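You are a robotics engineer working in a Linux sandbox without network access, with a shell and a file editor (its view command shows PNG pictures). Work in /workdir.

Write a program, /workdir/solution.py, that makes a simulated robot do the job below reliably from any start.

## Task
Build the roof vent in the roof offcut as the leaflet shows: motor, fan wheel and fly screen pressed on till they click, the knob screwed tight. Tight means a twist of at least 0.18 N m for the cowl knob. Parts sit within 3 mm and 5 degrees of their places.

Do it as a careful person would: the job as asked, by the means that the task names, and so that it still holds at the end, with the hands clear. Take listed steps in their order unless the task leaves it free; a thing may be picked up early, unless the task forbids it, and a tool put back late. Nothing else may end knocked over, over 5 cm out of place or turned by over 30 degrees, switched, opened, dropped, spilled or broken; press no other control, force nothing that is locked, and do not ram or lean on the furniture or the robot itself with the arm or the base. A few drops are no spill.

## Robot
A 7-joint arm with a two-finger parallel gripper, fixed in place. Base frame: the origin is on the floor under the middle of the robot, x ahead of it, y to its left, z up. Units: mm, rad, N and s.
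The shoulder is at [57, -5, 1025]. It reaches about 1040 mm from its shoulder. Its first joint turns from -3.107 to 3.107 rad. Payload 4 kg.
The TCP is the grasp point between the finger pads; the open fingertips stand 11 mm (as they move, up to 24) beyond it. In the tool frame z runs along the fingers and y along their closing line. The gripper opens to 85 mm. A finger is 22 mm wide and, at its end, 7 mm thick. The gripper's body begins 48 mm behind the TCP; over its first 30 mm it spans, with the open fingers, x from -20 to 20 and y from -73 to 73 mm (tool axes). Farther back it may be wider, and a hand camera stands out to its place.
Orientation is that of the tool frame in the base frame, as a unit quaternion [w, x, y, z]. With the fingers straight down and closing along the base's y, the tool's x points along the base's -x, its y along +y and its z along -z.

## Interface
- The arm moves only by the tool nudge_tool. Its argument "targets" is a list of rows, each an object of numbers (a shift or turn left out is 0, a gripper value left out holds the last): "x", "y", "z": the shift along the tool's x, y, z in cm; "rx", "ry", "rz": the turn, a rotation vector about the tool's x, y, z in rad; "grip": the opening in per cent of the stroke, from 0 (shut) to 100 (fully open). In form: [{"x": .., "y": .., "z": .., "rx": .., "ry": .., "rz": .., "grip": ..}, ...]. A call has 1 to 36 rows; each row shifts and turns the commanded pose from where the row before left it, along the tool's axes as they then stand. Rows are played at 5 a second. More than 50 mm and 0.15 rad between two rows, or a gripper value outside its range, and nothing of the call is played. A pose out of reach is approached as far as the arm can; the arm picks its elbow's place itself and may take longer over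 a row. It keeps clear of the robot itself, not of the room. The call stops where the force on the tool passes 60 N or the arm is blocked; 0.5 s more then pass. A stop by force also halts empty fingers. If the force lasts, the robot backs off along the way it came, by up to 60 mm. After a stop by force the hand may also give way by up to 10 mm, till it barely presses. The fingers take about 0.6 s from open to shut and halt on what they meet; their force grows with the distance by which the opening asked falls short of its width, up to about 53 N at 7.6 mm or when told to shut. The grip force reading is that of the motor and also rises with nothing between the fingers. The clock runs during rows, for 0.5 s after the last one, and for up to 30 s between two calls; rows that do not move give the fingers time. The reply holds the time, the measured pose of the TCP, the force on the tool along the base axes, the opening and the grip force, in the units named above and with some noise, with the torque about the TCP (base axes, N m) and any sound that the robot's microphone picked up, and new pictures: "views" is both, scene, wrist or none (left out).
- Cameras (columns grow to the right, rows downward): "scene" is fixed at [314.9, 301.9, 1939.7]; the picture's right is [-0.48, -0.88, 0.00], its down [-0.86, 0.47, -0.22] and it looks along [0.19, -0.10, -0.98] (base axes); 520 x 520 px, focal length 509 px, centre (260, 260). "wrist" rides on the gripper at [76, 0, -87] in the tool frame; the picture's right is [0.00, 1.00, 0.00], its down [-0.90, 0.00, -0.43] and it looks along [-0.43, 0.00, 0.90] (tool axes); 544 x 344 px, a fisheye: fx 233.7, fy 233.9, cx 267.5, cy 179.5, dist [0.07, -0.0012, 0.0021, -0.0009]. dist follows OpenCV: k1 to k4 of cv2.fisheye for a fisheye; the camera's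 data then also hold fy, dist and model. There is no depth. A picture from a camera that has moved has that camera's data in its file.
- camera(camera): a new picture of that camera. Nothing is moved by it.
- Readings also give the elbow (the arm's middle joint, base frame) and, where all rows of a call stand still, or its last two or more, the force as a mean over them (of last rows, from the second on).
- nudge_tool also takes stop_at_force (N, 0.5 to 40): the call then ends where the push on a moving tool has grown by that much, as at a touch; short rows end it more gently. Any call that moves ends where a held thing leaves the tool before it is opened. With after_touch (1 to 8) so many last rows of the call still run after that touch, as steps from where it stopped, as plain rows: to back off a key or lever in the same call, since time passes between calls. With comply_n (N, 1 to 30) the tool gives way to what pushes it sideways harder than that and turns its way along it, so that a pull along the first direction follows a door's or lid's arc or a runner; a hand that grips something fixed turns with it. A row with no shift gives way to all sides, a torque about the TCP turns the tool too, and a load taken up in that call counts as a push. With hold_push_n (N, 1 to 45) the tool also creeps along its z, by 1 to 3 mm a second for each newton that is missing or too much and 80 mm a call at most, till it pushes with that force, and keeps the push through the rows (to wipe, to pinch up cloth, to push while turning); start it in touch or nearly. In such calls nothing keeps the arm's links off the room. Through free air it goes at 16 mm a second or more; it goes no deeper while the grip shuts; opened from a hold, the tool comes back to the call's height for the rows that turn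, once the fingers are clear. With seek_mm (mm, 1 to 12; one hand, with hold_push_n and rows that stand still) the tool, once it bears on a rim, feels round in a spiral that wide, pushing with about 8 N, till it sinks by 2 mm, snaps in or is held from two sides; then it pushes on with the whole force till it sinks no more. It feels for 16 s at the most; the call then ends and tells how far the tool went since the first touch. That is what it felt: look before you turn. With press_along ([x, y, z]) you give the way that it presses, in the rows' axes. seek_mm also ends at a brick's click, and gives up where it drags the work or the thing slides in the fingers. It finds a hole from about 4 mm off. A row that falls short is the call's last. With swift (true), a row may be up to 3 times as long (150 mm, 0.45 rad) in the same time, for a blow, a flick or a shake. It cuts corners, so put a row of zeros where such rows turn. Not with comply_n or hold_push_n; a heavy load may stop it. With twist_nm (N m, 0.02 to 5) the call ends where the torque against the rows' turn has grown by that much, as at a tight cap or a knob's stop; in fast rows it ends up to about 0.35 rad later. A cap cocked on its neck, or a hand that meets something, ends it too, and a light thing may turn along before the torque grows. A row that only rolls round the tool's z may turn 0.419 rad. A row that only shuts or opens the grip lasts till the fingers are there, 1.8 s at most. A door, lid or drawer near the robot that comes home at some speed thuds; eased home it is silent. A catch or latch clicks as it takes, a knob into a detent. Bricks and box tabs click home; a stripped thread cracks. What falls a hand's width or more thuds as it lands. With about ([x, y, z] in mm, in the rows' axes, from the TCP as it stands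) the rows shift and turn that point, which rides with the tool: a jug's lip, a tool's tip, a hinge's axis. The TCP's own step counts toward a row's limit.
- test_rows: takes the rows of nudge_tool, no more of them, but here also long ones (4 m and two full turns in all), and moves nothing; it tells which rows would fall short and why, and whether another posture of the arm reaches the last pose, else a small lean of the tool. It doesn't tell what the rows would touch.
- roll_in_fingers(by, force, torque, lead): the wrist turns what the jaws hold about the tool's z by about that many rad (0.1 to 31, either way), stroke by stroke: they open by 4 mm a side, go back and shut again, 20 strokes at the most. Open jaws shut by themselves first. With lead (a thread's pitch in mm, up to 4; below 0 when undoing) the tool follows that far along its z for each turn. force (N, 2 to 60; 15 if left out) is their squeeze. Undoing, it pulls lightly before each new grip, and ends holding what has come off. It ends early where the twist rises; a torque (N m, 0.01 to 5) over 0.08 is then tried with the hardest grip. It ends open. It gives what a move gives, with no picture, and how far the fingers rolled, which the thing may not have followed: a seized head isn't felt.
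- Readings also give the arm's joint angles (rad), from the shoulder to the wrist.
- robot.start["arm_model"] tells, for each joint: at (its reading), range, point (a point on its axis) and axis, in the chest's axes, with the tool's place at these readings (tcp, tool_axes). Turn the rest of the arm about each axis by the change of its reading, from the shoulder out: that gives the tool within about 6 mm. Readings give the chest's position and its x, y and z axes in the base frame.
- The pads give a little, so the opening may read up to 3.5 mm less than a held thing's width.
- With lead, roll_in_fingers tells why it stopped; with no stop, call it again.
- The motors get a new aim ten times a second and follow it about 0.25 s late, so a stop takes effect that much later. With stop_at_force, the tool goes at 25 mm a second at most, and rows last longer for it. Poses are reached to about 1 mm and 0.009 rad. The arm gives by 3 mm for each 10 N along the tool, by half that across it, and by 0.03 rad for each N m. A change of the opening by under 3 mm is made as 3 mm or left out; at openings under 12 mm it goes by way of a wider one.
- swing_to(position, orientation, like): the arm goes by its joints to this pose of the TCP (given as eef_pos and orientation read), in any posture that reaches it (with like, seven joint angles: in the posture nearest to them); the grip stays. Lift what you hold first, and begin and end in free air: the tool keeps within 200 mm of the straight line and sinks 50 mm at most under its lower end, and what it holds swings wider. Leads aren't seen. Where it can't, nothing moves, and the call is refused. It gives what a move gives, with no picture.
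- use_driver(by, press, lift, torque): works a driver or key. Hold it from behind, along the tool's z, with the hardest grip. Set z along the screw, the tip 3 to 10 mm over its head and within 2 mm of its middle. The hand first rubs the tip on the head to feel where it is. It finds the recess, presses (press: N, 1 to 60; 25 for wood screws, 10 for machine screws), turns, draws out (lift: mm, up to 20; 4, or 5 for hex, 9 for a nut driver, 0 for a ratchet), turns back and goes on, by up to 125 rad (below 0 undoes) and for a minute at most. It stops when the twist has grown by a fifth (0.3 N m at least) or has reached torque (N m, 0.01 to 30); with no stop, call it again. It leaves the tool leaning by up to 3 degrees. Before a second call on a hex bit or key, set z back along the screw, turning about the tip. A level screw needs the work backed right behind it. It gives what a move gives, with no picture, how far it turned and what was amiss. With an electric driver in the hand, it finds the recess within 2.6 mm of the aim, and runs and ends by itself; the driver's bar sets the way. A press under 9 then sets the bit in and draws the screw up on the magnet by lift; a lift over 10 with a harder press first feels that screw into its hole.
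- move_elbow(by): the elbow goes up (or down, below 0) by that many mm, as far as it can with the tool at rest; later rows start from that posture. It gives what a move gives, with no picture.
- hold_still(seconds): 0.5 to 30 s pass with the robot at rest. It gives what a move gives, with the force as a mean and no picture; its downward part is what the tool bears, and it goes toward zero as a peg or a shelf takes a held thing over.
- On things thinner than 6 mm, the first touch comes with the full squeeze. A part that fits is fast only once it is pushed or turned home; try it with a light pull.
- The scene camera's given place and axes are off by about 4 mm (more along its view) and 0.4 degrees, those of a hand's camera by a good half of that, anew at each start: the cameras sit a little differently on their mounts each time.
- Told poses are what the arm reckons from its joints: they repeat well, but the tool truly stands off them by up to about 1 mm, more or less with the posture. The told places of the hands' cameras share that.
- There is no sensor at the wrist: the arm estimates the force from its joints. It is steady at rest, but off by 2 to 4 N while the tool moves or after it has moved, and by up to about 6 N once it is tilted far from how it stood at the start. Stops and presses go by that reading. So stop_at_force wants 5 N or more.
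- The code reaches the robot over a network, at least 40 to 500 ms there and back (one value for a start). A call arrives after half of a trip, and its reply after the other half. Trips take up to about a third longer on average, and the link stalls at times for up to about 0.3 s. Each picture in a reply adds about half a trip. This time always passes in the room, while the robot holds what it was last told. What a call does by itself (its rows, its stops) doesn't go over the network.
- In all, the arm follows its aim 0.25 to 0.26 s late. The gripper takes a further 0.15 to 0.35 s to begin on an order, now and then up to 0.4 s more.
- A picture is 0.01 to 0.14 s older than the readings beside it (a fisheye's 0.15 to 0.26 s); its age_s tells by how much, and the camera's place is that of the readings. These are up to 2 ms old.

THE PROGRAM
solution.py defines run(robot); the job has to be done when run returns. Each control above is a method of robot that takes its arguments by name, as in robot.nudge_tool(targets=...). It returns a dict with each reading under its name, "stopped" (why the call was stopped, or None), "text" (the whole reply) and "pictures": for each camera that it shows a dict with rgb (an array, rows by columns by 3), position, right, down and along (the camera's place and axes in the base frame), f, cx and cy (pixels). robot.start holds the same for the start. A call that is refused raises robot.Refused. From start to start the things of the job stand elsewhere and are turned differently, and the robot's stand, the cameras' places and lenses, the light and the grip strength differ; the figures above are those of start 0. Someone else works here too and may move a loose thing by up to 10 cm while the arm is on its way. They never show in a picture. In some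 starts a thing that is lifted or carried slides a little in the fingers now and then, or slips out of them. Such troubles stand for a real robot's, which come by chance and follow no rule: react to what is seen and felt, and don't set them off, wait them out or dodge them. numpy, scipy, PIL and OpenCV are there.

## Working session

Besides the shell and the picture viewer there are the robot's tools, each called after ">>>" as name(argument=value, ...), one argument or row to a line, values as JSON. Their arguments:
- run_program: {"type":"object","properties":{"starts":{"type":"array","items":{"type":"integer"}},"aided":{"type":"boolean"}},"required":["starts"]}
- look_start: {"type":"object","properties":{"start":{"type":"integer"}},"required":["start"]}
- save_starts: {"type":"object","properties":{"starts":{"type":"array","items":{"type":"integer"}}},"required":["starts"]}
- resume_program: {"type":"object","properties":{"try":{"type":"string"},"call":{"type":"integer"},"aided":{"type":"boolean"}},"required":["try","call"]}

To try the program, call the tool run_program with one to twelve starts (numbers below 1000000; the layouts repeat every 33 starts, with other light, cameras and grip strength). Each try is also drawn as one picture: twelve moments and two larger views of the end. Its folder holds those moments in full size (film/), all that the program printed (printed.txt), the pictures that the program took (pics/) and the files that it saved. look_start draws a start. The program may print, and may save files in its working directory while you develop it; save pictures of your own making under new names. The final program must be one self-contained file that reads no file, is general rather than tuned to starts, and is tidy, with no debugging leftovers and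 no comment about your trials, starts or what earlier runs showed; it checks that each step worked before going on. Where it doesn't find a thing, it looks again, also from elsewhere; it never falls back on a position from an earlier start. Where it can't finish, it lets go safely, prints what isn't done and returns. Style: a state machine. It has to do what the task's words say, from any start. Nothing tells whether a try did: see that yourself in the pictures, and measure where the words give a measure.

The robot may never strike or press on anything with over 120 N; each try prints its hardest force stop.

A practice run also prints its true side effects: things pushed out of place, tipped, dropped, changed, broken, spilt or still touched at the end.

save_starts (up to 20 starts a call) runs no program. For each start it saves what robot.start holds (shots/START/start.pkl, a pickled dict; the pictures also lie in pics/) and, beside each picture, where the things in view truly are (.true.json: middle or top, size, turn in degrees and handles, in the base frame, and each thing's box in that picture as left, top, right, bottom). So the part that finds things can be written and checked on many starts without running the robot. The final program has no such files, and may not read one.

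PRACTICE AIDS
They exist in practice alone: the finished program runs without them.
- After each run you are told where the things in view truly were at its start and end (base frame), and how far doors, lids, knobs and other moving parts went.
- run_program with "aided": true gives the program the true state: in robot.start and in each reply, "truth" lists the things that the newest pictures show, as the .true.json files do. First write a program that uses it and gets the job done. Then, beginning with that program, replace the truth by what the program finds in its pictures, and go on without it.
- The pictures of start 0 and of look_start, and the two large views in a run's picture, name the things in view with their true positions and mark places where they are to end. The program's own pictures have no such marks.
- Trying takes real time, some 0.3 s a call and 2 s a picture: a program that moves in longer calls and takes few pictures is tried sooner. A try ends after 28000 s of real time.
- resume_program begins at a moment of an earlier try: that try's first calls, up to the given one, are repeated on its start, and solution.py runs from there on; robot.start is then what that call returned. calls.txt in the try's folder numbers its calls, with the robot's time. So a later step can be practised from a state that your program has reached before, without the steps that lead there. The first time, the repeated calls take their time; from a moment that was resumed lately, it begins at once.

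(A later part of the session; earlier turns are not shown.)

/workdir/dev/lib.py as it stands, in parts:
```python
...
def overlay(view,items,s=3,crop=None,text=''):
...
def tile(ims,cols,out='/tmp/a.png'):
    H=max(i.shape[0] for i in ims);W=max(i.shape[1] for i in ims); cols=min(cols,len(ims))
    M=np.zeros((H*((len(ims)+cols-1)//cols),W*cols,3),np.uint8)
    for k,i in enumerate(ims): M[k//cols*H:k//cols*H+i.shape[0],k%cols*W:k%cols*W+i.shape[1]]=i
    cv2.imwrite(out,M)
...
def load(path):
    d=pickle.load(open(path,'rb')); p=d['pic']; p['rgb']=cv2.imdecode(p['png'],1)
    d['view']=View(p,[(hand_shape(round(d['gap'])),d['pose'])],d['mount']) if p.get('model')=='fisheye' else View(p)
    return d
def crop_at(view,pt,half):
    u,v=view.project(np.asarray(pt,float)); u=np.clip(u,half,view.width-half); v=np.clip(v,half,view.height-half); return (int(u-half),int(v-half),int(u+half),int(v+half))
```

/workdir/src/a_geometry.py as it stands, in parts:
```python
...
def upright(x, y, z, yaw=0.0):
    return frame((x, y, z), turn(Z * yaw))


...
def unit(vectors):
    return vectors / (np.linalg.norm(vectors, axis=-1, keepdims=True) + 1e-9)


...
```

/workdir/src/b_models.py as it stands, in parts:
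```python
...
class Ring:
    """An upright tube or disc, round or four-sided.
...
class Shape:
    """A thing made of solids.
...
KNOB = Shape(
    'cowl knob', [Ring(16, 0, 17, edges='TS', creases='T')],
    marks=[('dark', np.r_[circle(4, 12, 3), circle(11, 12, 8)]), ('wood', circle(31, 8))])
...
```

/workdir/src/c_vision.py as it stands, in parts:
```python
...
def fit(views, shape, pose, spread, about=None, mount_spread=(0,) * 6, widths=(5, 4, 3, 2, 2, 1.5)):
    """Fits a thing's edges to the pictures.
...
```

```bash
cd /workdir; cat > dev/log.sh <<'E'
#!/bin/bash
# log.sh run from-pattern lines
sed -n "/$2/,\$p" /workdir/runs/$1/printed.txt | grep -v '    cpu\|picture v' | sed "s/stopped in row \([0-9]*\): the force on the tool changed.*/TOUCH \1/; s/'mean force: [^']*',\? \?//; s/\[\]$//; s/^ *//" | cut -c1-${4:-200} | head -${3:-60}
E
chmod +x dev/log.sh; dev/log.sh 015_start3 '== align cowl knob' 34 330; echo; dev/log.sh 015_start0 '== align cowl knob' 20 330; echo; dev/log.sh 015_start2 '== calibrate' 26 170
```

```text
== align cowl knob t476 call 256
fit cowl knob sup 0.95/40 c[ 716.4  152.3 1016.2] yaw 44.9 tilt 0.2 | true [716.0, 152.0, 1015.0] yaw 173.0 tilt 19 err [0.4 0.3 1.2]
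fit roof offcut sup 1.00/30 c[715.  150.9 870.1] yaw -0.1 tilt 0.0 | true [715.0, 150.0, 870.0] yaw -90.0 tilt 0 err [-0.   0.9  0.1]
[258] t479 nudge 3  p[707.7, 148.9, 1026.8] F[-0.2, 0.2, -0.4] gap 31.7 q[0.3, 0.6, 0.2, 1.3, -0.2, 0.8, 0.2]  
fit cowl knob sup 0.95/40 c[ 715.9  151.4 1012. ] yaw 44.8 tilt 0.1 | true [716.0, 151.0, 1011.0] yaw 173.0 tilt 19 err [-0.1  0.4  1. ]
fit roof offcut sup 1.00/30 c[714.9 150.8 870.1] yaw -0.1 tilt 0.0 | true [715.0, 150.0, 870.0] yaw -90.0 tilt 0 err [-0.1  0.8  0.1]
[260] t481 nudge 2  p[707.5, 148.7, 1024.8] F[-0.1, -0.3, 0.2] gap 31.7 q[0.3, 0.6, 0.2, 1.3, -0.2, 0.8, 0.2]  
== set_down cowl knob t481 call 260
[261] t483 nudge 8 {'stop_at_force': 6} p[707.3, 148.5, 1024.8] F[-0.4, -0.1, 0.3] gap 31.7 q[0.3, 0.6, 0.2, 1.3, -0.2, 0.8, 0.2] TOUCH 4
[262] t485 nudge 8 {'stop_at_force': 9} p[707.2, 148.4, 1024.7] F[-0.5, -0.6, 1.0] gap 31.7 q[0.3, 0.6, 0.2, 1.3, -0.2, 0.8, 0.2] TOUCH 5
[263] t492 nudge 5 {'hold_push_n': 10, 'seek_mm': 4} p[705.4, 148.1, 1017.4] F[1.2, -0.9, 1.3] gap 31.7 q[0.3, 0.6, 0.2, 1.3, -0.2, 0.8, 0.2] stopped in row 5: it sank and bears again, or is held from two sides; the commanded pose is now the measured one ['the tool went since the first touch: [-1.6, -0.2, -7.0]', 'stopped in row
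[264] t494 nudge 5 {'hold_push_n': 2} p[705.3, 148.1, 1017.4] F[1.3, -0.4, 2.6] gap 31.7 q[0.3, 0.6, 0.2, 1.3, -0.2, 0.8, 0.2]  
[265] t496 nudge 1 g44  p[705.2, 148.2, 1016.0] F[0.5, -0.6, 0.3] gap 44.4 q[0.3, 0.6, 0.2, 1.3, -0.2, 0.8, 0.2]  
== screw cowl knob t496 call 265
[266] t498 nudge 5  p[715.9, 151.7, 1019.2] F[-0.6, 1.3, 0.8] gap 44.4 q[0.2, 1.0, 0.2, 0.3, -0.2, 1.8, 0.0]  
[267] t564 roll_  {'by': 16, 'force': 20, 'torque': 0.3, 'lead': 1.0} p[713.8, 151.3, 1021.8] F[-0.2, -0.2, -0.7] gap 46.0 q[0.3, 1.0, 0.3, 0.2, -0.2, 1.8, -2.8]  ['fingers rolled: 15.359', 'strokes: 6']
[268] t625 roll_  {'by': 16, 'force': 20, 'torque': 0.3, 'lead': 1.0} p[714.3, 151.6, 1025.6] F[0.0, 0.2, -0.5] gap 47.3 q[0.2, 1.1, 0.2, 0.0, -0.1, 2.0, -2.6]  ['fingers rolled: 12.566', 'strokes: 5']
[269] t628 roll_  {'by': 16, 'force': 20, 'torque': 0.3, 'lead': 1.0} p[714.5, 146.7, 1036.9] F[1.0, 1.8, 1.5] gap 0.0 q[0.2, 1.1, 0.2, 0.0, -0.2, 2.0, -2.6] the grip shut on nothing ['fingers rolled: 0.0', 'strokes: 0', 'stopped: the grip shut on nothing']
screwed -17.700000000000045 False
[270] t630 nudge 1 g60  p[715.3, 146.0, 1036.1] F[0.7, 1.2, 0.0] gap 60.5 q[0.2, 1.1, 0.2, 0.0, -0.2, 2.0, -2.6]  
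[271] t631 nudge 3  p[715.3, 146.3, 1066.9] F[-0.8, 0.8, -0.1] gap 60.5 q[0.2, 1.0, 0.2, 0.1, -0.1, 2.0, -2.6]  
== inspect cowl knob t631 call 271
[272] t632 nudge 1 g60  p[715.4, 146.3, 1066.7] F[-0.8, 0.9, 0.0] gap 60.5 q[0.2, 1.0, 0.2, 0.1, -0.1, 2.0, -2.6]  
[273] t639 nudge 26  p[715.2, 151.5, 1063.2] F[-0.7, 0.4, 0.1] gap 60.5 q[0.2, 0.9, 0.0, 0.4, -0.0, 1.7, 0.0]  
fit cowl knob sup 0.80/50 c[710.1 150.4 995.6] yaw 44.6 tilt 0.0 | true [714.0, 151.0, 1003.0] yaw 38.0 tilt 4 err [-3.9 -0.6 -7.4]
fit cowl knob sup 0.88/50 c[712.5 151.  999.6] yaw 44.6 tilt 4.1 | true [714.0, 151.0, 1003.0] yaw 38.0 tilt 4 err [-1.5  0.  -3.4]
fit roof offcut sup 0.92/39 c[714.8 150.9 870.1] yaw -0.1 tilt 0.0 | true [715.0, 150.0, 870.0] yaw -90.0 tilt 0 err [-0.2  0.9  0.1]
cowl knob: it is not in its place
== approach cowl knob t639 call 274
[275] t641 nudge 1 g54  p[715.2, 151.4, 1063.0] F[-0.7, 0.4, 0.1] gap 54.3 q[0.2, 0.9, 0.0, 0.4, -0.0, 1.7, 0.0]  
[276] t643 nudge 4  p[710.4, 150.5, 1083.2] F[0.7, 0.7, 1.3] gap 54.3 q[0.2, 0.9, 0.0, 0.4, -0.0, 1.7, 0.0]  
fit cowl knob sup 0.82/50 c[711.1 150.9 995.6] yaw 44.6 tilt 0.0 | true [714.0, 151.0, 1003.0] yaw 38.0 tilt 4 err [-2.9 -0.1 -7.4]
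plan pick [ 707.  150. 1015.] lean 0.30 span 640 q[ 0.2  0.7  0.   1.  -0.   1.1  0. ]
plan put [ 711.  150. 1021.] lean 0.30 span 647 q[ 0.2  0.7  0.   1.  -0.   1.2  0. ]

== align cowl knob t364 call 239
fit cowl knob sup 0.82/28 c[ 663.4  200.4 1014.7] yaw 22.5 tilt 0.2 | true [664.0, 200.0, 1016.0] yaw 109.0 tilt 0 err [-0.6  0.4 -1.3]
fit cowl knob sup 0.82/28 c[ 663.3  200.4 1014.4] yaw 22.5 tilt 0.4 | true [664.0, 200.0, 1016.0] yaw 109.0 tilt 0 err [-0.7  0.4 -1.6]
fit cowl knob sup 0.94/33 c[ 664.9  200.9 1015.7] yaw 22.7 tilt 20.9 | true [664.0, 200.0, 1016.0] yaw 109.0 tilt 0 err [ 0.9  0.9 -0.3]
fit roof offcut sup 1.00/37 c[663.6 200.4 869.6] yaw -0.0 tilt 0.0 | true [665.0, 200.0, 870.0] yaw -90.0 tilt 0 err [-1.4  0.4 -0.4]
[241] t366 nudge 3  p[662.6, 199.0, 1029.0] F[-1.0, 0.3, -0.8] gap 31.2 q[0.4, 0.9, 0.5, 0.6, -0.4, 1.7, -0.1]  
fit cowl knob sup 0.82/28 c[ 663.5  199.4 1011.8] yaw 22.5 tilt 0.4 | true [664.0, 199.0, 1013.0] yaw 109.0 tilt 0 err [-0.5  0.4 -1.2]
fit cowl knob sup 0.79/28 c[ 662.9  199.3 1011. ] yaw 22.5 tilt 0.2 | true [664.0, 199.0, 1013.0] yaw 109.0 tilt 0 err [-1.1  0.3 -2. ]
fit cowl knob sup 0.83/36 c[ 667.   199.7 1014.7] yaw 22.4 tilt 16.2 | true [664.0, 199.0, 1013.0] yaw 109.0 tilt 0 err [3.  0.7 1.7]
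fit roof offcut sup 1.00/37 c[663.9 200.7 869.6] yaw -0.0 tilt 0.0 | true [665.0, 200.0, 870.0] yaw -90.0 tilt 0 err [-1.1  0.7 -0.4]
[243] t368 nudge 2  p[663.3, 200.7, 1025.5] F[-1.6, 0.4, -0.9] gap 31.2 q[0.4, 0.9, 0.5, 0.6, -0.4, 1.7, -0.1]  
[244] t369 nudge 2  p[662.1, 199.3, 1027.0] F[-1.9, 0.4, -1.3] gap 31.2 q[0.4, 0.9, 0.5, 0.6, -0.4, 1.7, -0.1]  
[245] t370 nudge 2  p[662.1, 199.5, 1026.0] F[-1.8, 0.1, -1.1] gap 31.2 q[0.5, 0.9, 0.5, 0.6, -0.4, 1.7, -0.0]  
== set_down cowl knob t370 call 245
[246] t372 nudge 8 {'stop_at_force': 6} p[663.3, 199.5, 1018.2] F[-0.9, 0.5, 0.2] gap 31.2 q[0.5, 0.9, 0.5, 0.6, -0.4, 1.7, -0.0] TOUCH 8
[247] t373 nudge 1 g44  p[663.3, 199.5, 1018.2] F[-1.3, 0.4, 0.1] gap 43.9 q[0.5, 0.9, 0.5, 0.6, -0.4, 1.7, -0.0]  
== screw cowl knob t373 call 247
[248] t375 nudge 3  p[663.6, 199.3, 1018.8] F[-1.6, -1.5, -0.4] gap 43.9 q[0.4, 0.9, 0.5, 0.6, -0.4, 1.7, 0.1]  
[249] t376 nudge 2  p[663.4, 200.4, 1018.6] F[-1.4, 0.3, -1.4] gap 43.9 q[0.4, 0.9, 0.5, 0.6, -0.4, 1.7, 0.1]  
[250] t442 roll_  {'by': 16, 'force': 20, 'torque': 0.3, 'lead': 1.0} p[663.9, 199.5, 1015.7] F[0.3, -0.7, -0.8] gap 47.6 q[0.4, 0.9, 0.5, 0.6, -0.4, 1.7, -2.8]  ['fingers rolled: 15.533', 'strokes: 6']

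== calibrate  t14 call 6
[7] t32 nudge 21  p[669.8, 151.4, 1027.6] F[0.4, -0.3, 1.4] gap 85.1 q[0.3, 0.9, 0.3, 0.6, -0.2, 1.7, -1.6]  
fit roof offcut sup 0.54/109 c[668.1 147.2 874.3] yaw 0.1 tilt 0.0 | true [665.0, 150.0, 870.0] yaw -90.0 tilt 0 err [ 3.1 -2.8  4.3]
[9] t36 nudge 13  p[668.8, 148.0, 984.9] F[0.4, -1.2, -1.2] gap 85.1 q[0.3, 0.8, 0.1, 0.8, -0.1, 1.5, -0.5]  
[11] t40 nudge 13  p[667.0, 146.8, 1024.4] F[2.0, -0.1, 0.5] gap 85.1 q[0.2, 0.8, -0.1, 0.7, 0.1, 1.6, 0.6]  
[13] t44 nudge 13  p[668.5, 146.9, 983.8] F[0.7, 0.8, 1.4] gap 85.1 q[0.1, 0.8, -0.3, 0.8, 0.2, 1.5, 1.7]  
fit roof offcut sup 0.99/429 c[666.2 149.6 869.7] yaw -0.2 tilt 0.0 | true [665.0, 150.0, 870.0] yaw -90.0 tilt 0 err [ 1.2 -0.4 -0.3]
[15] t49 nudge 18  p[588.2, 150.2, 938.0] F[1.4, 0.2, 0.8] gap 85.1 q[0.3, 0.6, 0.1, 1.3, -0.1, 1.2, 0.0]  
[16] t51 nudge 1 g0  p[588.2, 150.2, 937.8] F[1.4, 0.2, 0.7] gap 0.0 q[0.3, 0.6, 0.1, 1.3, -0.1, 1.2, 0.0]  
[17] t52 nudge 3  p[587.8, 149.2, 922.9] F[0.7, 0.9, 0.8] gap 0.0 q[0.3, 0.7, 0.1, 1.3, -0.1, 1.2, 0.0]  
[18] t55 nudge 10 {'stop_at_force': 6.0} p[587.8, 149.8, 915.6] F[0.9, 0.7, 0.9] gap 0.0 q[0.3, 0.7, 0.1, 1.3, -0.1, 1.1, 0.0] TOUCH 8
[19] t56 nudge 3  p[588.2, 149.8, 940.4] F[-0.2, 0.1, -3.0] gap 0.0 q[0.3, 0.7, 0.1, 1.3, -0.1, 1.2, 0.0]  
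fit roof offcut sup 0.99/426 c[666.1 149.6 871.8] yaw -0.2 tilt 0.0 | true [665.0, 150.0, 870.0] yaw -90.0 tilt 0 err [ 1.1 -0.4  1.8]
mount [-0.12 -1.01 -3.18] [-3.63  0.35  0.39] level 851.7576571196719
== next_part  t56 call 19
== approach square seal t56 call 19
[20] t58 nudge 1 g36  p[588.1, 149.8, 940.1] F[-0.2, 0.1, -3.0] gap 35.9 q[0.3, 0.7, 0.1, 1.3, -0.1, 1.2, 0.0]  
[21] t62 nudge 13  p[534.0, 380.9, 937.7] F[-1.4, 0.5, 1.1] gap 35.9 q[0.7, 0.8, -0.0, 1.0, 0.0, 1.3, -0.0]  
fit square seal sup 0.98/94 c[530.7 380.2 855.5] yaw 62.0 tilt 0.0 | true [529.0, 380.0, 854.0] yaw 152.0 tilt 0 err [1.7 0.2 1.5]
plan pick [476. 409. 877.] lean 0.00 span 605 q[ 0.8  0.8  0.   1.2 -0.   1.1  0.3]
plan put [666. 212. 917.] lean 0.00 span 673 q[ 0.3  0.9  0.   0.8 -0.   1.4 -0.3]
== reach square seal t62 call 22
[23] t65 nudge 7  p[475.5, 409.1, 892.8] F[1.4, 1.5, 1.8] gap 35.9 q[0.7, 0.8, -0.1, 1.2, 0.1, 1.2, 0.2]  
fit square seal sup 0.95/83 c[530.9 379.8 855.5] yaw 62.1 tilt 0.0 | true [529.0, 380.0, 854.0] yaw 152.0 tilt 0 err [ 1.9 -0.2  1.5]
[25] t67 nudge 2  p[476.4, 409.5, 890.0] F[0.4, 0.6, 0.0] gap 35.9 q[0.7, 0.8, -0.1, 1.2, 0.1, 1.2, 0.2]  
[26] t68 nudge 3 {'stop_at_force': 9} p[475.9, 408.8, 878.5] F[0.8, 0.5, 0.4] gap 35.9 q[0.7, 0.8, -0.1, 1.2, 0.1, 1.1, 0.2]  
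```

View /workdir/runs/015_start3/film.png

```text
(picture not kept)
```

```bash
cd /workdir; cat > dev/t1.py <<'E'
exec(open('/workdir/dev/lib.py').read())
ims=[]
for run in ('015_start0','015_start3'):
  k=0
  for f in sorted(glob.glob(f'runs/{run}/v*.pkl')):
    d=pickle.load(open(f,'rb'))
    if d['part']!='cowl knob' or 'cowl knob' not in d['truth']: continue
    k+=1
    if k>8: break
    d=load(f); v=d['view']; t=d['truth']['cowl knob']; c=np.array(t['centre'])+((-1.2,0.5,-0.4) if run[-1]=='0' else (0,0.8,0))
    pose=upright(*(c-Z*9.3)); cr=crop_at(v,c,55)
    ims+= [overlay(v,[(KNOB,pose)],3,cr,f"{f[-8:-4]} {d['state']} {t.get('tilt')}")]
    ims[-1]=(255*(ims[-1]/255)**0.55).astype(np.uint8)
print(t)
tile(ims,4)
E
python3 dev/t1.py; dev/log.sh 015_start3 '== set_down cowl knob t709' 400 200 | grep -v 'nudge\|fit roof' | head -70
```

```text
{'name': 'cowl knob', 'centre': [714.0, 151.0, 1003.0], 'size': [32.0, 32.0, 19.0], 'yaw': 38.0, 'tilt': 4, 'foot_top_z': [992.0, 1014.0]}
== set_down cowl knob t709 call 324
cowl knob: it did not go down onto its seat
== align cowl knob t734 call 329
fit cowl knob sup 0.75/40 c[ 710.   154.1 1014.6] yaw 45.3 tilt 0.6 | true [712.0, 154.0, 1017.0] yaw 37.0 tilt 7 err [-2.   0.1 -2.4]
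fit cowl knob sup 0.94/36 c[ 709.9  154.2 1013. ] yaw 45.3 tilt 1.7 | true [712.0, 154.0, 1017.0] yaw 37.0 tilt 7 err [-2.1  0.2 -4. ]
fit cowl knob sup 0.97/30 c[ 711.7  154.6 1016.8] yaw 45.2 tilt 8.8 | true [712.0, 154.0, 1017.0] yaw 37.0 tilt 7 err [-0.3  0.6 -0.2]
fit cowl knob sup 0.94/35 c[ 715.6  152.4 1013.3] yaw 45.3 tilt 0.3 | true [717.0, 152.0, 1017.0] yaw 37.0 tilt 6 err [-1.4  0.4 -3.7]
== set_down cowl knob t741 call 335
cowl knob: it did not go down onto its seat
== align cowl knob t766 call 340
fit cowl knob sup 0.94/35 c[ 715.4  145.6 1015.1] yaw 45.2 tilt 0.6 | true [717.0, 145.0, 1019.0] yaw 34.0 tilt 4 err [-1.6  0.6 -3.9]
fit cowl knob sup 0.91/35 c[ 715.8  151.4 1013.1] yaw 45.2 tilt 0.1 | true [718.0, 151.0, 1018.0] yaw 34.0 tilt 4 err [-2.2  0.4 -4.9]
== set_down cowl knob t773 call 346
cowl knob: it did not go down onto its seat
== align cowl knob t799 call 351
fit cowl knob sup 0.89/35 c[ 708.3  150.1 1014.9] yaw 46.0 tilt 1.0 | true [710.0, 150.0, 1020.0] yaw 33.0 tilt 6 err [-1.7  0.1 -5.1]
fit cowl knob sup 0.89/35 c[ 715.5  152.1 1013. ] yaw 46.1 tilt 0.4 | true [717.0, 152.0, 1017.0] yaw 33.0 tilt 5 err [-1.5  0.1 -4. ]
== set_down cowl knob t806 call 357
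cowl knob: it did not go down onto its seat
== align cowl knob t831 call 362
fit cowl knob sup 0.89/35 c[ 714.2  147.7 1014.4] yaw 45.9 tilt 0.2 | true [716.0, 148.0, 1019.0] yaw 32.0 tilt 5 err [-1.8 -0.3 -4.6]
fit cowl knob sup 0.89/35 c[ 715.3  152.1 1013. ] yaw 45.9 tilt 0.3 | true [718.0, 152.0, 1018.0] yaw 32.0 tilt 5 err [-2.7  0.1 -5. ]
== set_down cowl knob t838 call 368
cowl knob: it did not go down onto its seat
== align cowl knob t864 call 373
fit cowl knob sup 0.97/33 c[ 718.6  154.9 1015.3] yaw 45.6 tilt 0.3 | true [720.0, 155.0, 1020.0] yaw 30.0 tilt 4 err [-1.4 -0.1 -4.7]
fit cowl knob sup 0.94/33 c[ 715.5  151.6 1012.3] yaw 45.6 tilt 0.3 | true [718.0, 152.0, 1017.0] yaw 30.0 tilt 4 err [-2.5 -0.4 -4.7]
== set_down cowl knob t871 call 379
== screw cowl knob t896 call 384
[386] t963 roll_  {'by': 16, 'force': 20, 'torque': 0.3, 'lead': 1.0} p[721.2, 155.3, 1026.5] F[-0.6, 0.1, -0.1] gap 46.4 q[0.2, 1.1, 0.6, 0.0, -0.6, 2.0, -2.9]  ['fingers rolled: 8.849', 'strokes: 6'
[387] t983 roll_  {'by': 16, 'force': 20, 'torque': 0.3, 'lead': 1.0} p[721.2, 153.9, 1023.8] F[-0.4, -0.7, 0.8] gap 0.0 q[0.3, 1.1, 0.6, 0.1, -0.6, 1.9, -0.2] the grip shut on nothing ['fingers rolle
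screwed -4.7999999999999545 False
== inspect cowl knob t987 call 389
fit cowl knob sup 0.12/50 c[720.4 155.1 995.6] yaw 46.3 tilt 0.0 | true [721.0, 93.0, 1009.0] yaw -95.0 tilt 5 err [ -0.6  62.1 -13.4]
fit cowl knob sup 0.20/50 c[722.2 156.4 995.3] yaw 46.3 tilt 1.5 | true [721.0, 93.0, 1009.0] yaw -95.0 tilt 5 err [  1.2  63.4 -13.7]
cowl knob: it is not in its place
== approach cowl knob t990 call 392
fit cowl knob sup 0.26/50 c[731.7 171.7 995.6] yaw 46.3 tilt 0.0 | true [721.0, 93.0, 1009.0] yaw -95.0 tilt 5 err [ 10.7  78.7 -13.4]
fit cowl knob sup 0.00/0 c[483.  346.  858.6] yaw 0.0 tilt 0.0 | true [721.0, 93.0, 1009.0] yaw -95.0 tilt 5 err [-238.   253.  -150.4]
fit cowl knob sup 0.00/0 c[ 600.  -131.   858.6] yaw 0.0 tilt 0.0 | true [721.0, 93.0, 1009.0] yaw -95.0 tilt 5 err [-121.  -224.  -150.4]
fit cowl knob sup 0.43/35 c[450.1 692.  858.6] yaw 0.0 tilt 0.0 | true [721.0, 93.0, 1009.0] yaw -95.0 tilt 5 err [-270.9  599.  -150.4]
cowl knob: it is not where it was
== search cowl knob t994 call 395
thing roof offcut c[715.  150.9 870.1] yaw -0.1 tilt 0.0
thing leaflet c[861.8 155.9 983.5] yaw -0.3 tilt 0.0
thing vent cowl c[715.9 151.5 966.6] yaw 22.1 tilt 0.0 | true [723.0, 92.0, 979.0] yaw -53.0 tilt 5 err [ -7.1  59.5 -12.4]
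thing fly screen c[715.1 151.1 962.1] yaw 22.5 tilt 0.0 | true [724.0, 94.0, 974.0] yaw -61.0 tilt 5 err [ -8.9  57.1 -11.9]
thing square seal c[714.9 151.  893.8] yaw -0.1 tilt 0.0 | true [718.0, 94.0, 894.0] yaw -175.0 tilt 0 err [-3.1 57.  -0.2]
thing vent body c[714.9 150.8 907.9] yaw -0.2 tilt 0.0 | true [728.0, 94.0, 920.0] yaw 94.0 tilt 5 err [-13.1  56.8 -12.1]
thing fan wheel c[715.1 151.1 930.6] yaw 45.3 tilt 0.0
thing fan motor c[715.  151.2 908.1] yaw -0.2 tilt 0.0
thing cowl knob c[376.5 738.9 858.6] yaw 0.0 tilt 0.0 | true [721.0, 93.0, 1009.0] yaw -95.0 tilt 5 err [-344.5  645.9 -150.4]
== approach cowl knob t1018 call 405
fit cowl knob sup 0.20/50 c[384.7 750.2 858.6] yaw 0.0 tilt 0.0 | true [721.0, 93.0, 1009.0] yaw -95.0 tilt 5 err [-336.3  657.2 -150.4]
fit cowl knob sup 0.00/0 c[480.  631.  858.6] yaw 0.0 tilt 0.0 | true [721.0, 93.0, 1009.0] yaw -95.0 tilt 5 err [-241.   538.  -150.4]
fit cowl knob sup 0.00/0 c[546.  487.  858.6] yaw 0.0 tilt 0.0 | true [721.0, 93.0, 1009.0] yaw -95.0 tilt 5 err [-175.   394.  -150.4]
cowl knob: it is not where it was
== search cowl knob t1028 call 408
thing roof offcut c[715.  150.9 870.1] yaw -0.1 tilt 0.0
thing leaflet c[861.8 155.9 983.5] yaw -0.3 tilt 0.0
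thing vent cowl c[715.9 151.5 966.6] yaw 22.1 tilt 0.0 | true [723.0, 92.0, 979.0] yaw -53.0 tilt 5 err [ -7.1  59.5 -12.4]
thing fly screen c[715.1 151.1 962.1] yaw 22.5 tilt 0.0 | true [724.0, 94.0, 974.0] yaw -61.0 tilt 5 err [ -8.9  57.1 -11.9]
thing square seal c[714.9 151.  893.8] yaw -0.1 tilt 0.0 | true [718.0, 94.0, 894.0] yaw -175.0 tilt 0 err [-3.1 57.  -0.2]
thing vent body c[714.9 150.8 907.9] yaw -0.2 tilt 0.0 | true [728.0, 94.0, 920.0] yaw 94.0 tilt 5 err [-13.1  56.8 -12.1]
thing fan wheel c[715.1 151.1 930.6] yaw 45.3 tilt 0.0
thing fan motor c[715.  151.2 908.1] yaw -0.2 tilt 0.0
thing cowl knob c[383.2 718.1 858.6] yaw 0.0 tilt 0.0 | true [721.0, 93.0, 1009.0] yaw -95.0 tilt 5 err [-337.8  625.1 -150.4]
== approach cowl knob t1050 call 418
fit cowl knob sup 0.16/50 c[398.8 734.3 858.6] yaw 0.0 tilt 0.0 | true [721.0, 93.0, 1009.0] yaw -95.0 tilt 5 err [-322.2  641.3 -150.4]
fit cowl knob sup 0.00/0 c[483.  601.  858.6] yaw 0.0 tilt 0.0 | true [721.0, 93.0, 1009.0] yaw -95.0 tilt 5 err [-238.   508.  -150.4]
```

View /tmp/a.png

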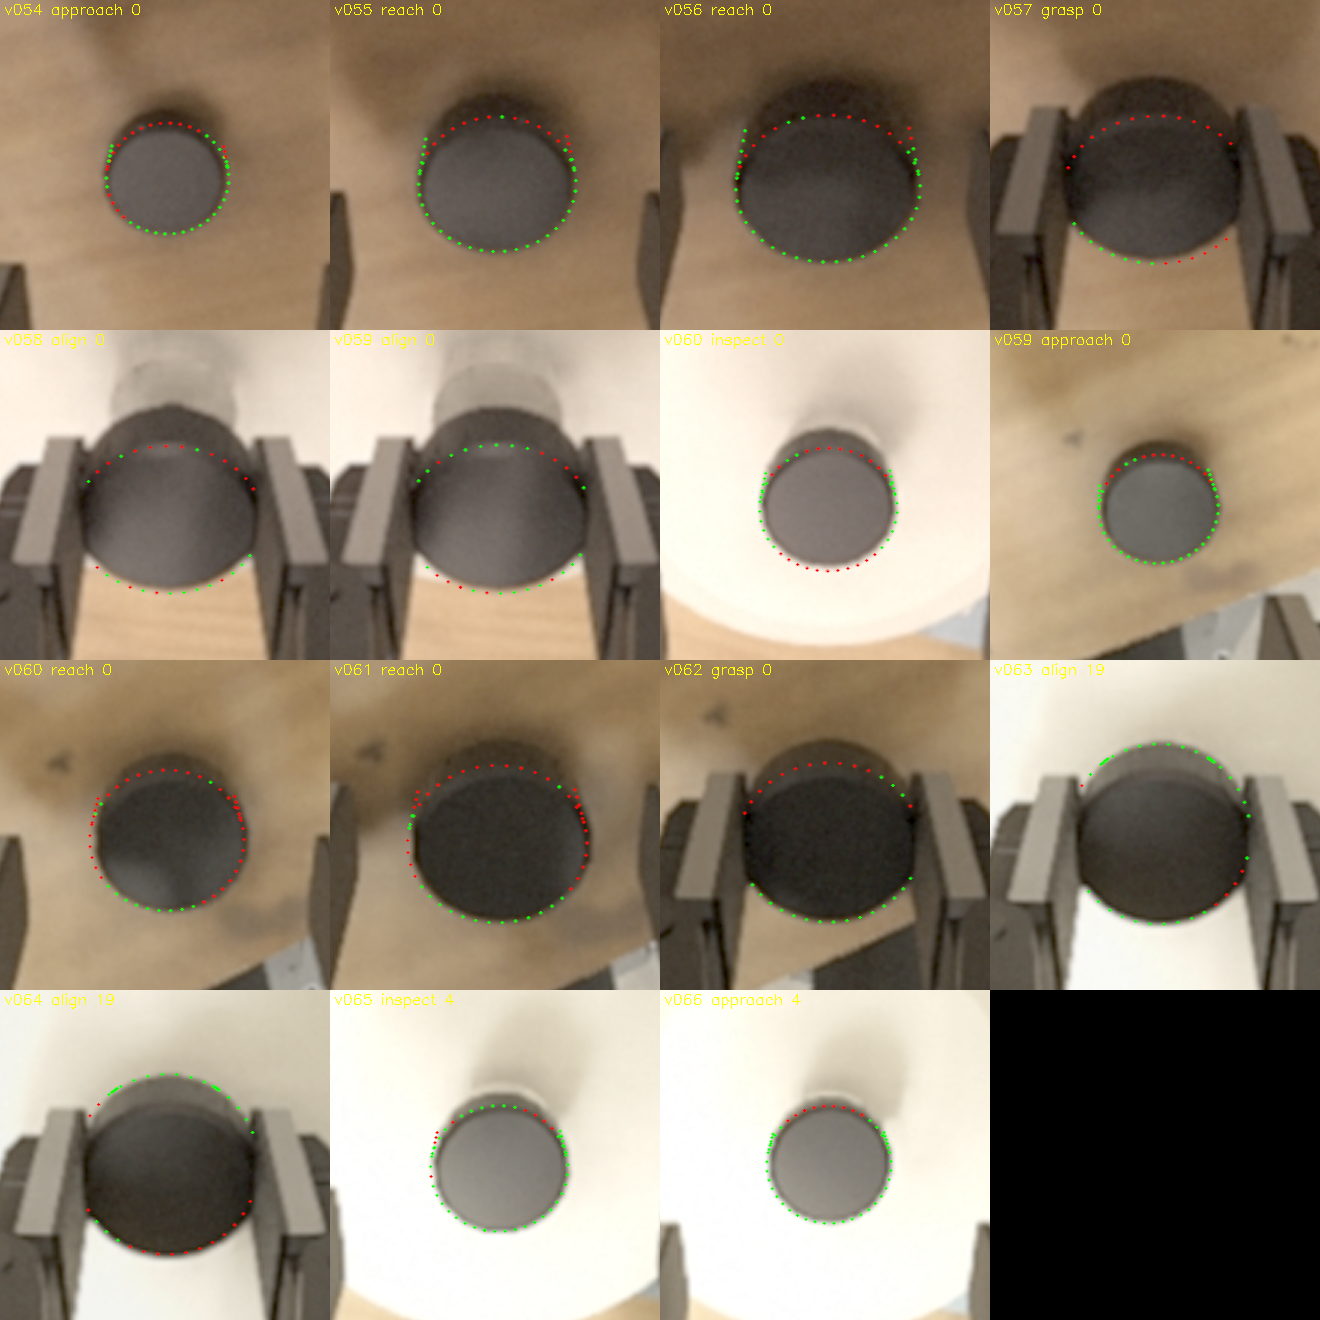

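```bash
cd /workdir; cat > dev/t2.py <<'E'
exec(open('/workdir/dev/lib.py').read())
from scipy.optimize import least_squares
# measure strong edges along the picture's vertical centre line of the knob, in terms of (radius) at an assumed z
data=[]
for run in ('015_start0','015_start3'):
  k=0
  for f in sorted(glob.glob(f'runs/{run}/v*.pkl')):
    d=pickle.load(open(f,'rb'))
    if d['part']!='cowl knob' or 'cowl knob' not in d['truth']: continue
    k+=1
    t=d['truth']['cowl knob']
    if k>8 or t.get('tilt'): continue
    d=load(f); c=np.array(t['centre'])+((-1.2,0.5,-0.4) if run[-1]=='0' else (0,0.8,0))
    data.append((d['view'],upright(*(c-Z*9.4)),d['state']))
class Near(Ring):
    def outline(s,eye):
        for p,t in Ring.outline(s,eye):
            k=(unit(p*(1,1,0))@unit(eye*(1,1,0)))>0.3
            yield p[k],t[k]
def score(r,zb,zt,rf,zf):
    sh=Shape('k',[Ring(r,zb,zt,edges='TBS'),Near(rf,zt,zf,edges='T',creases='T')])
    fs=[fit([v],sh,p,(1,1,0.4,0,0,0),widths=(3,2,1.5)) for v,p,_ in data]
    return np.mean([f.support for f in fs]),fs
p=[15.8,0.5,17.3,14.6,19]; best=score(*p)[0]
for st in (0.6,0.3,0.15):
  for rep in range(2):
    for i in range(5):
        for s in (-st,st):
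            q=list(p); q[i]+=s; b=score(*q)[0]
            if b>best: best,p=b,q
  print(np.round(p,2),best)
for f,(v,p0,s) in zip(score(*p)[1],data): print(s,round(f.support,2),f.count,(f.pose-p0)[:3,3])
E
python3 dev/t2.py; head -5 runs/015_start3/calls.txt | cut -c1-200; sed -n 240,246p runs/015_start3/calls.txt | cut -c1-200
```

```text
[15.2  1.1 17.3 14.6 17.8] 0.7274834359605552
[15.5  1.7 16.7 14.6 17.5] 0.8072377401709734
[15.65  1.7  16.7  14.6  17.5 ] 0.8338186729712261
approach 0.95 63 [-0.67  0.92  0.19]
reach 0.86 63 [-0.9   0.45  0.24]
reach 0.56 63 [-0.57  0.5   0.3 ]
grasp 0.74 42 [-0.2   0.81 -0.28]
align 0.86 43 [-0.45 -0.18 -0.26]
align 0.86 42 [-0.54 -0.18 -0.29]
inspect 1.0 64 [-0.04 -0.06 -0.16]
approach 1.0 63 [-0.91 -0.29  0.21]
reach 0.77 64 [-1.01 -0.54  0.37]
reach 0.78 64 [-0.86 -0.62  0.21]
grasp 0.8 46 [-0.77  0.5  -0.06]
1 1.0 s nudge_tool
2 2.3 s nudge_tool
3 9.6 s swing_to
4 11.6 s nudge_tool
5 12.0 s camera
240 445.9 s nudge_tool
241 447.7 s nudge_tool
242 449.6 s nudge_tool
243 450.1 s camera
244 451.9 s nudge_tool
245 456.9 s nudge_tool
246 457.4 s camera
```

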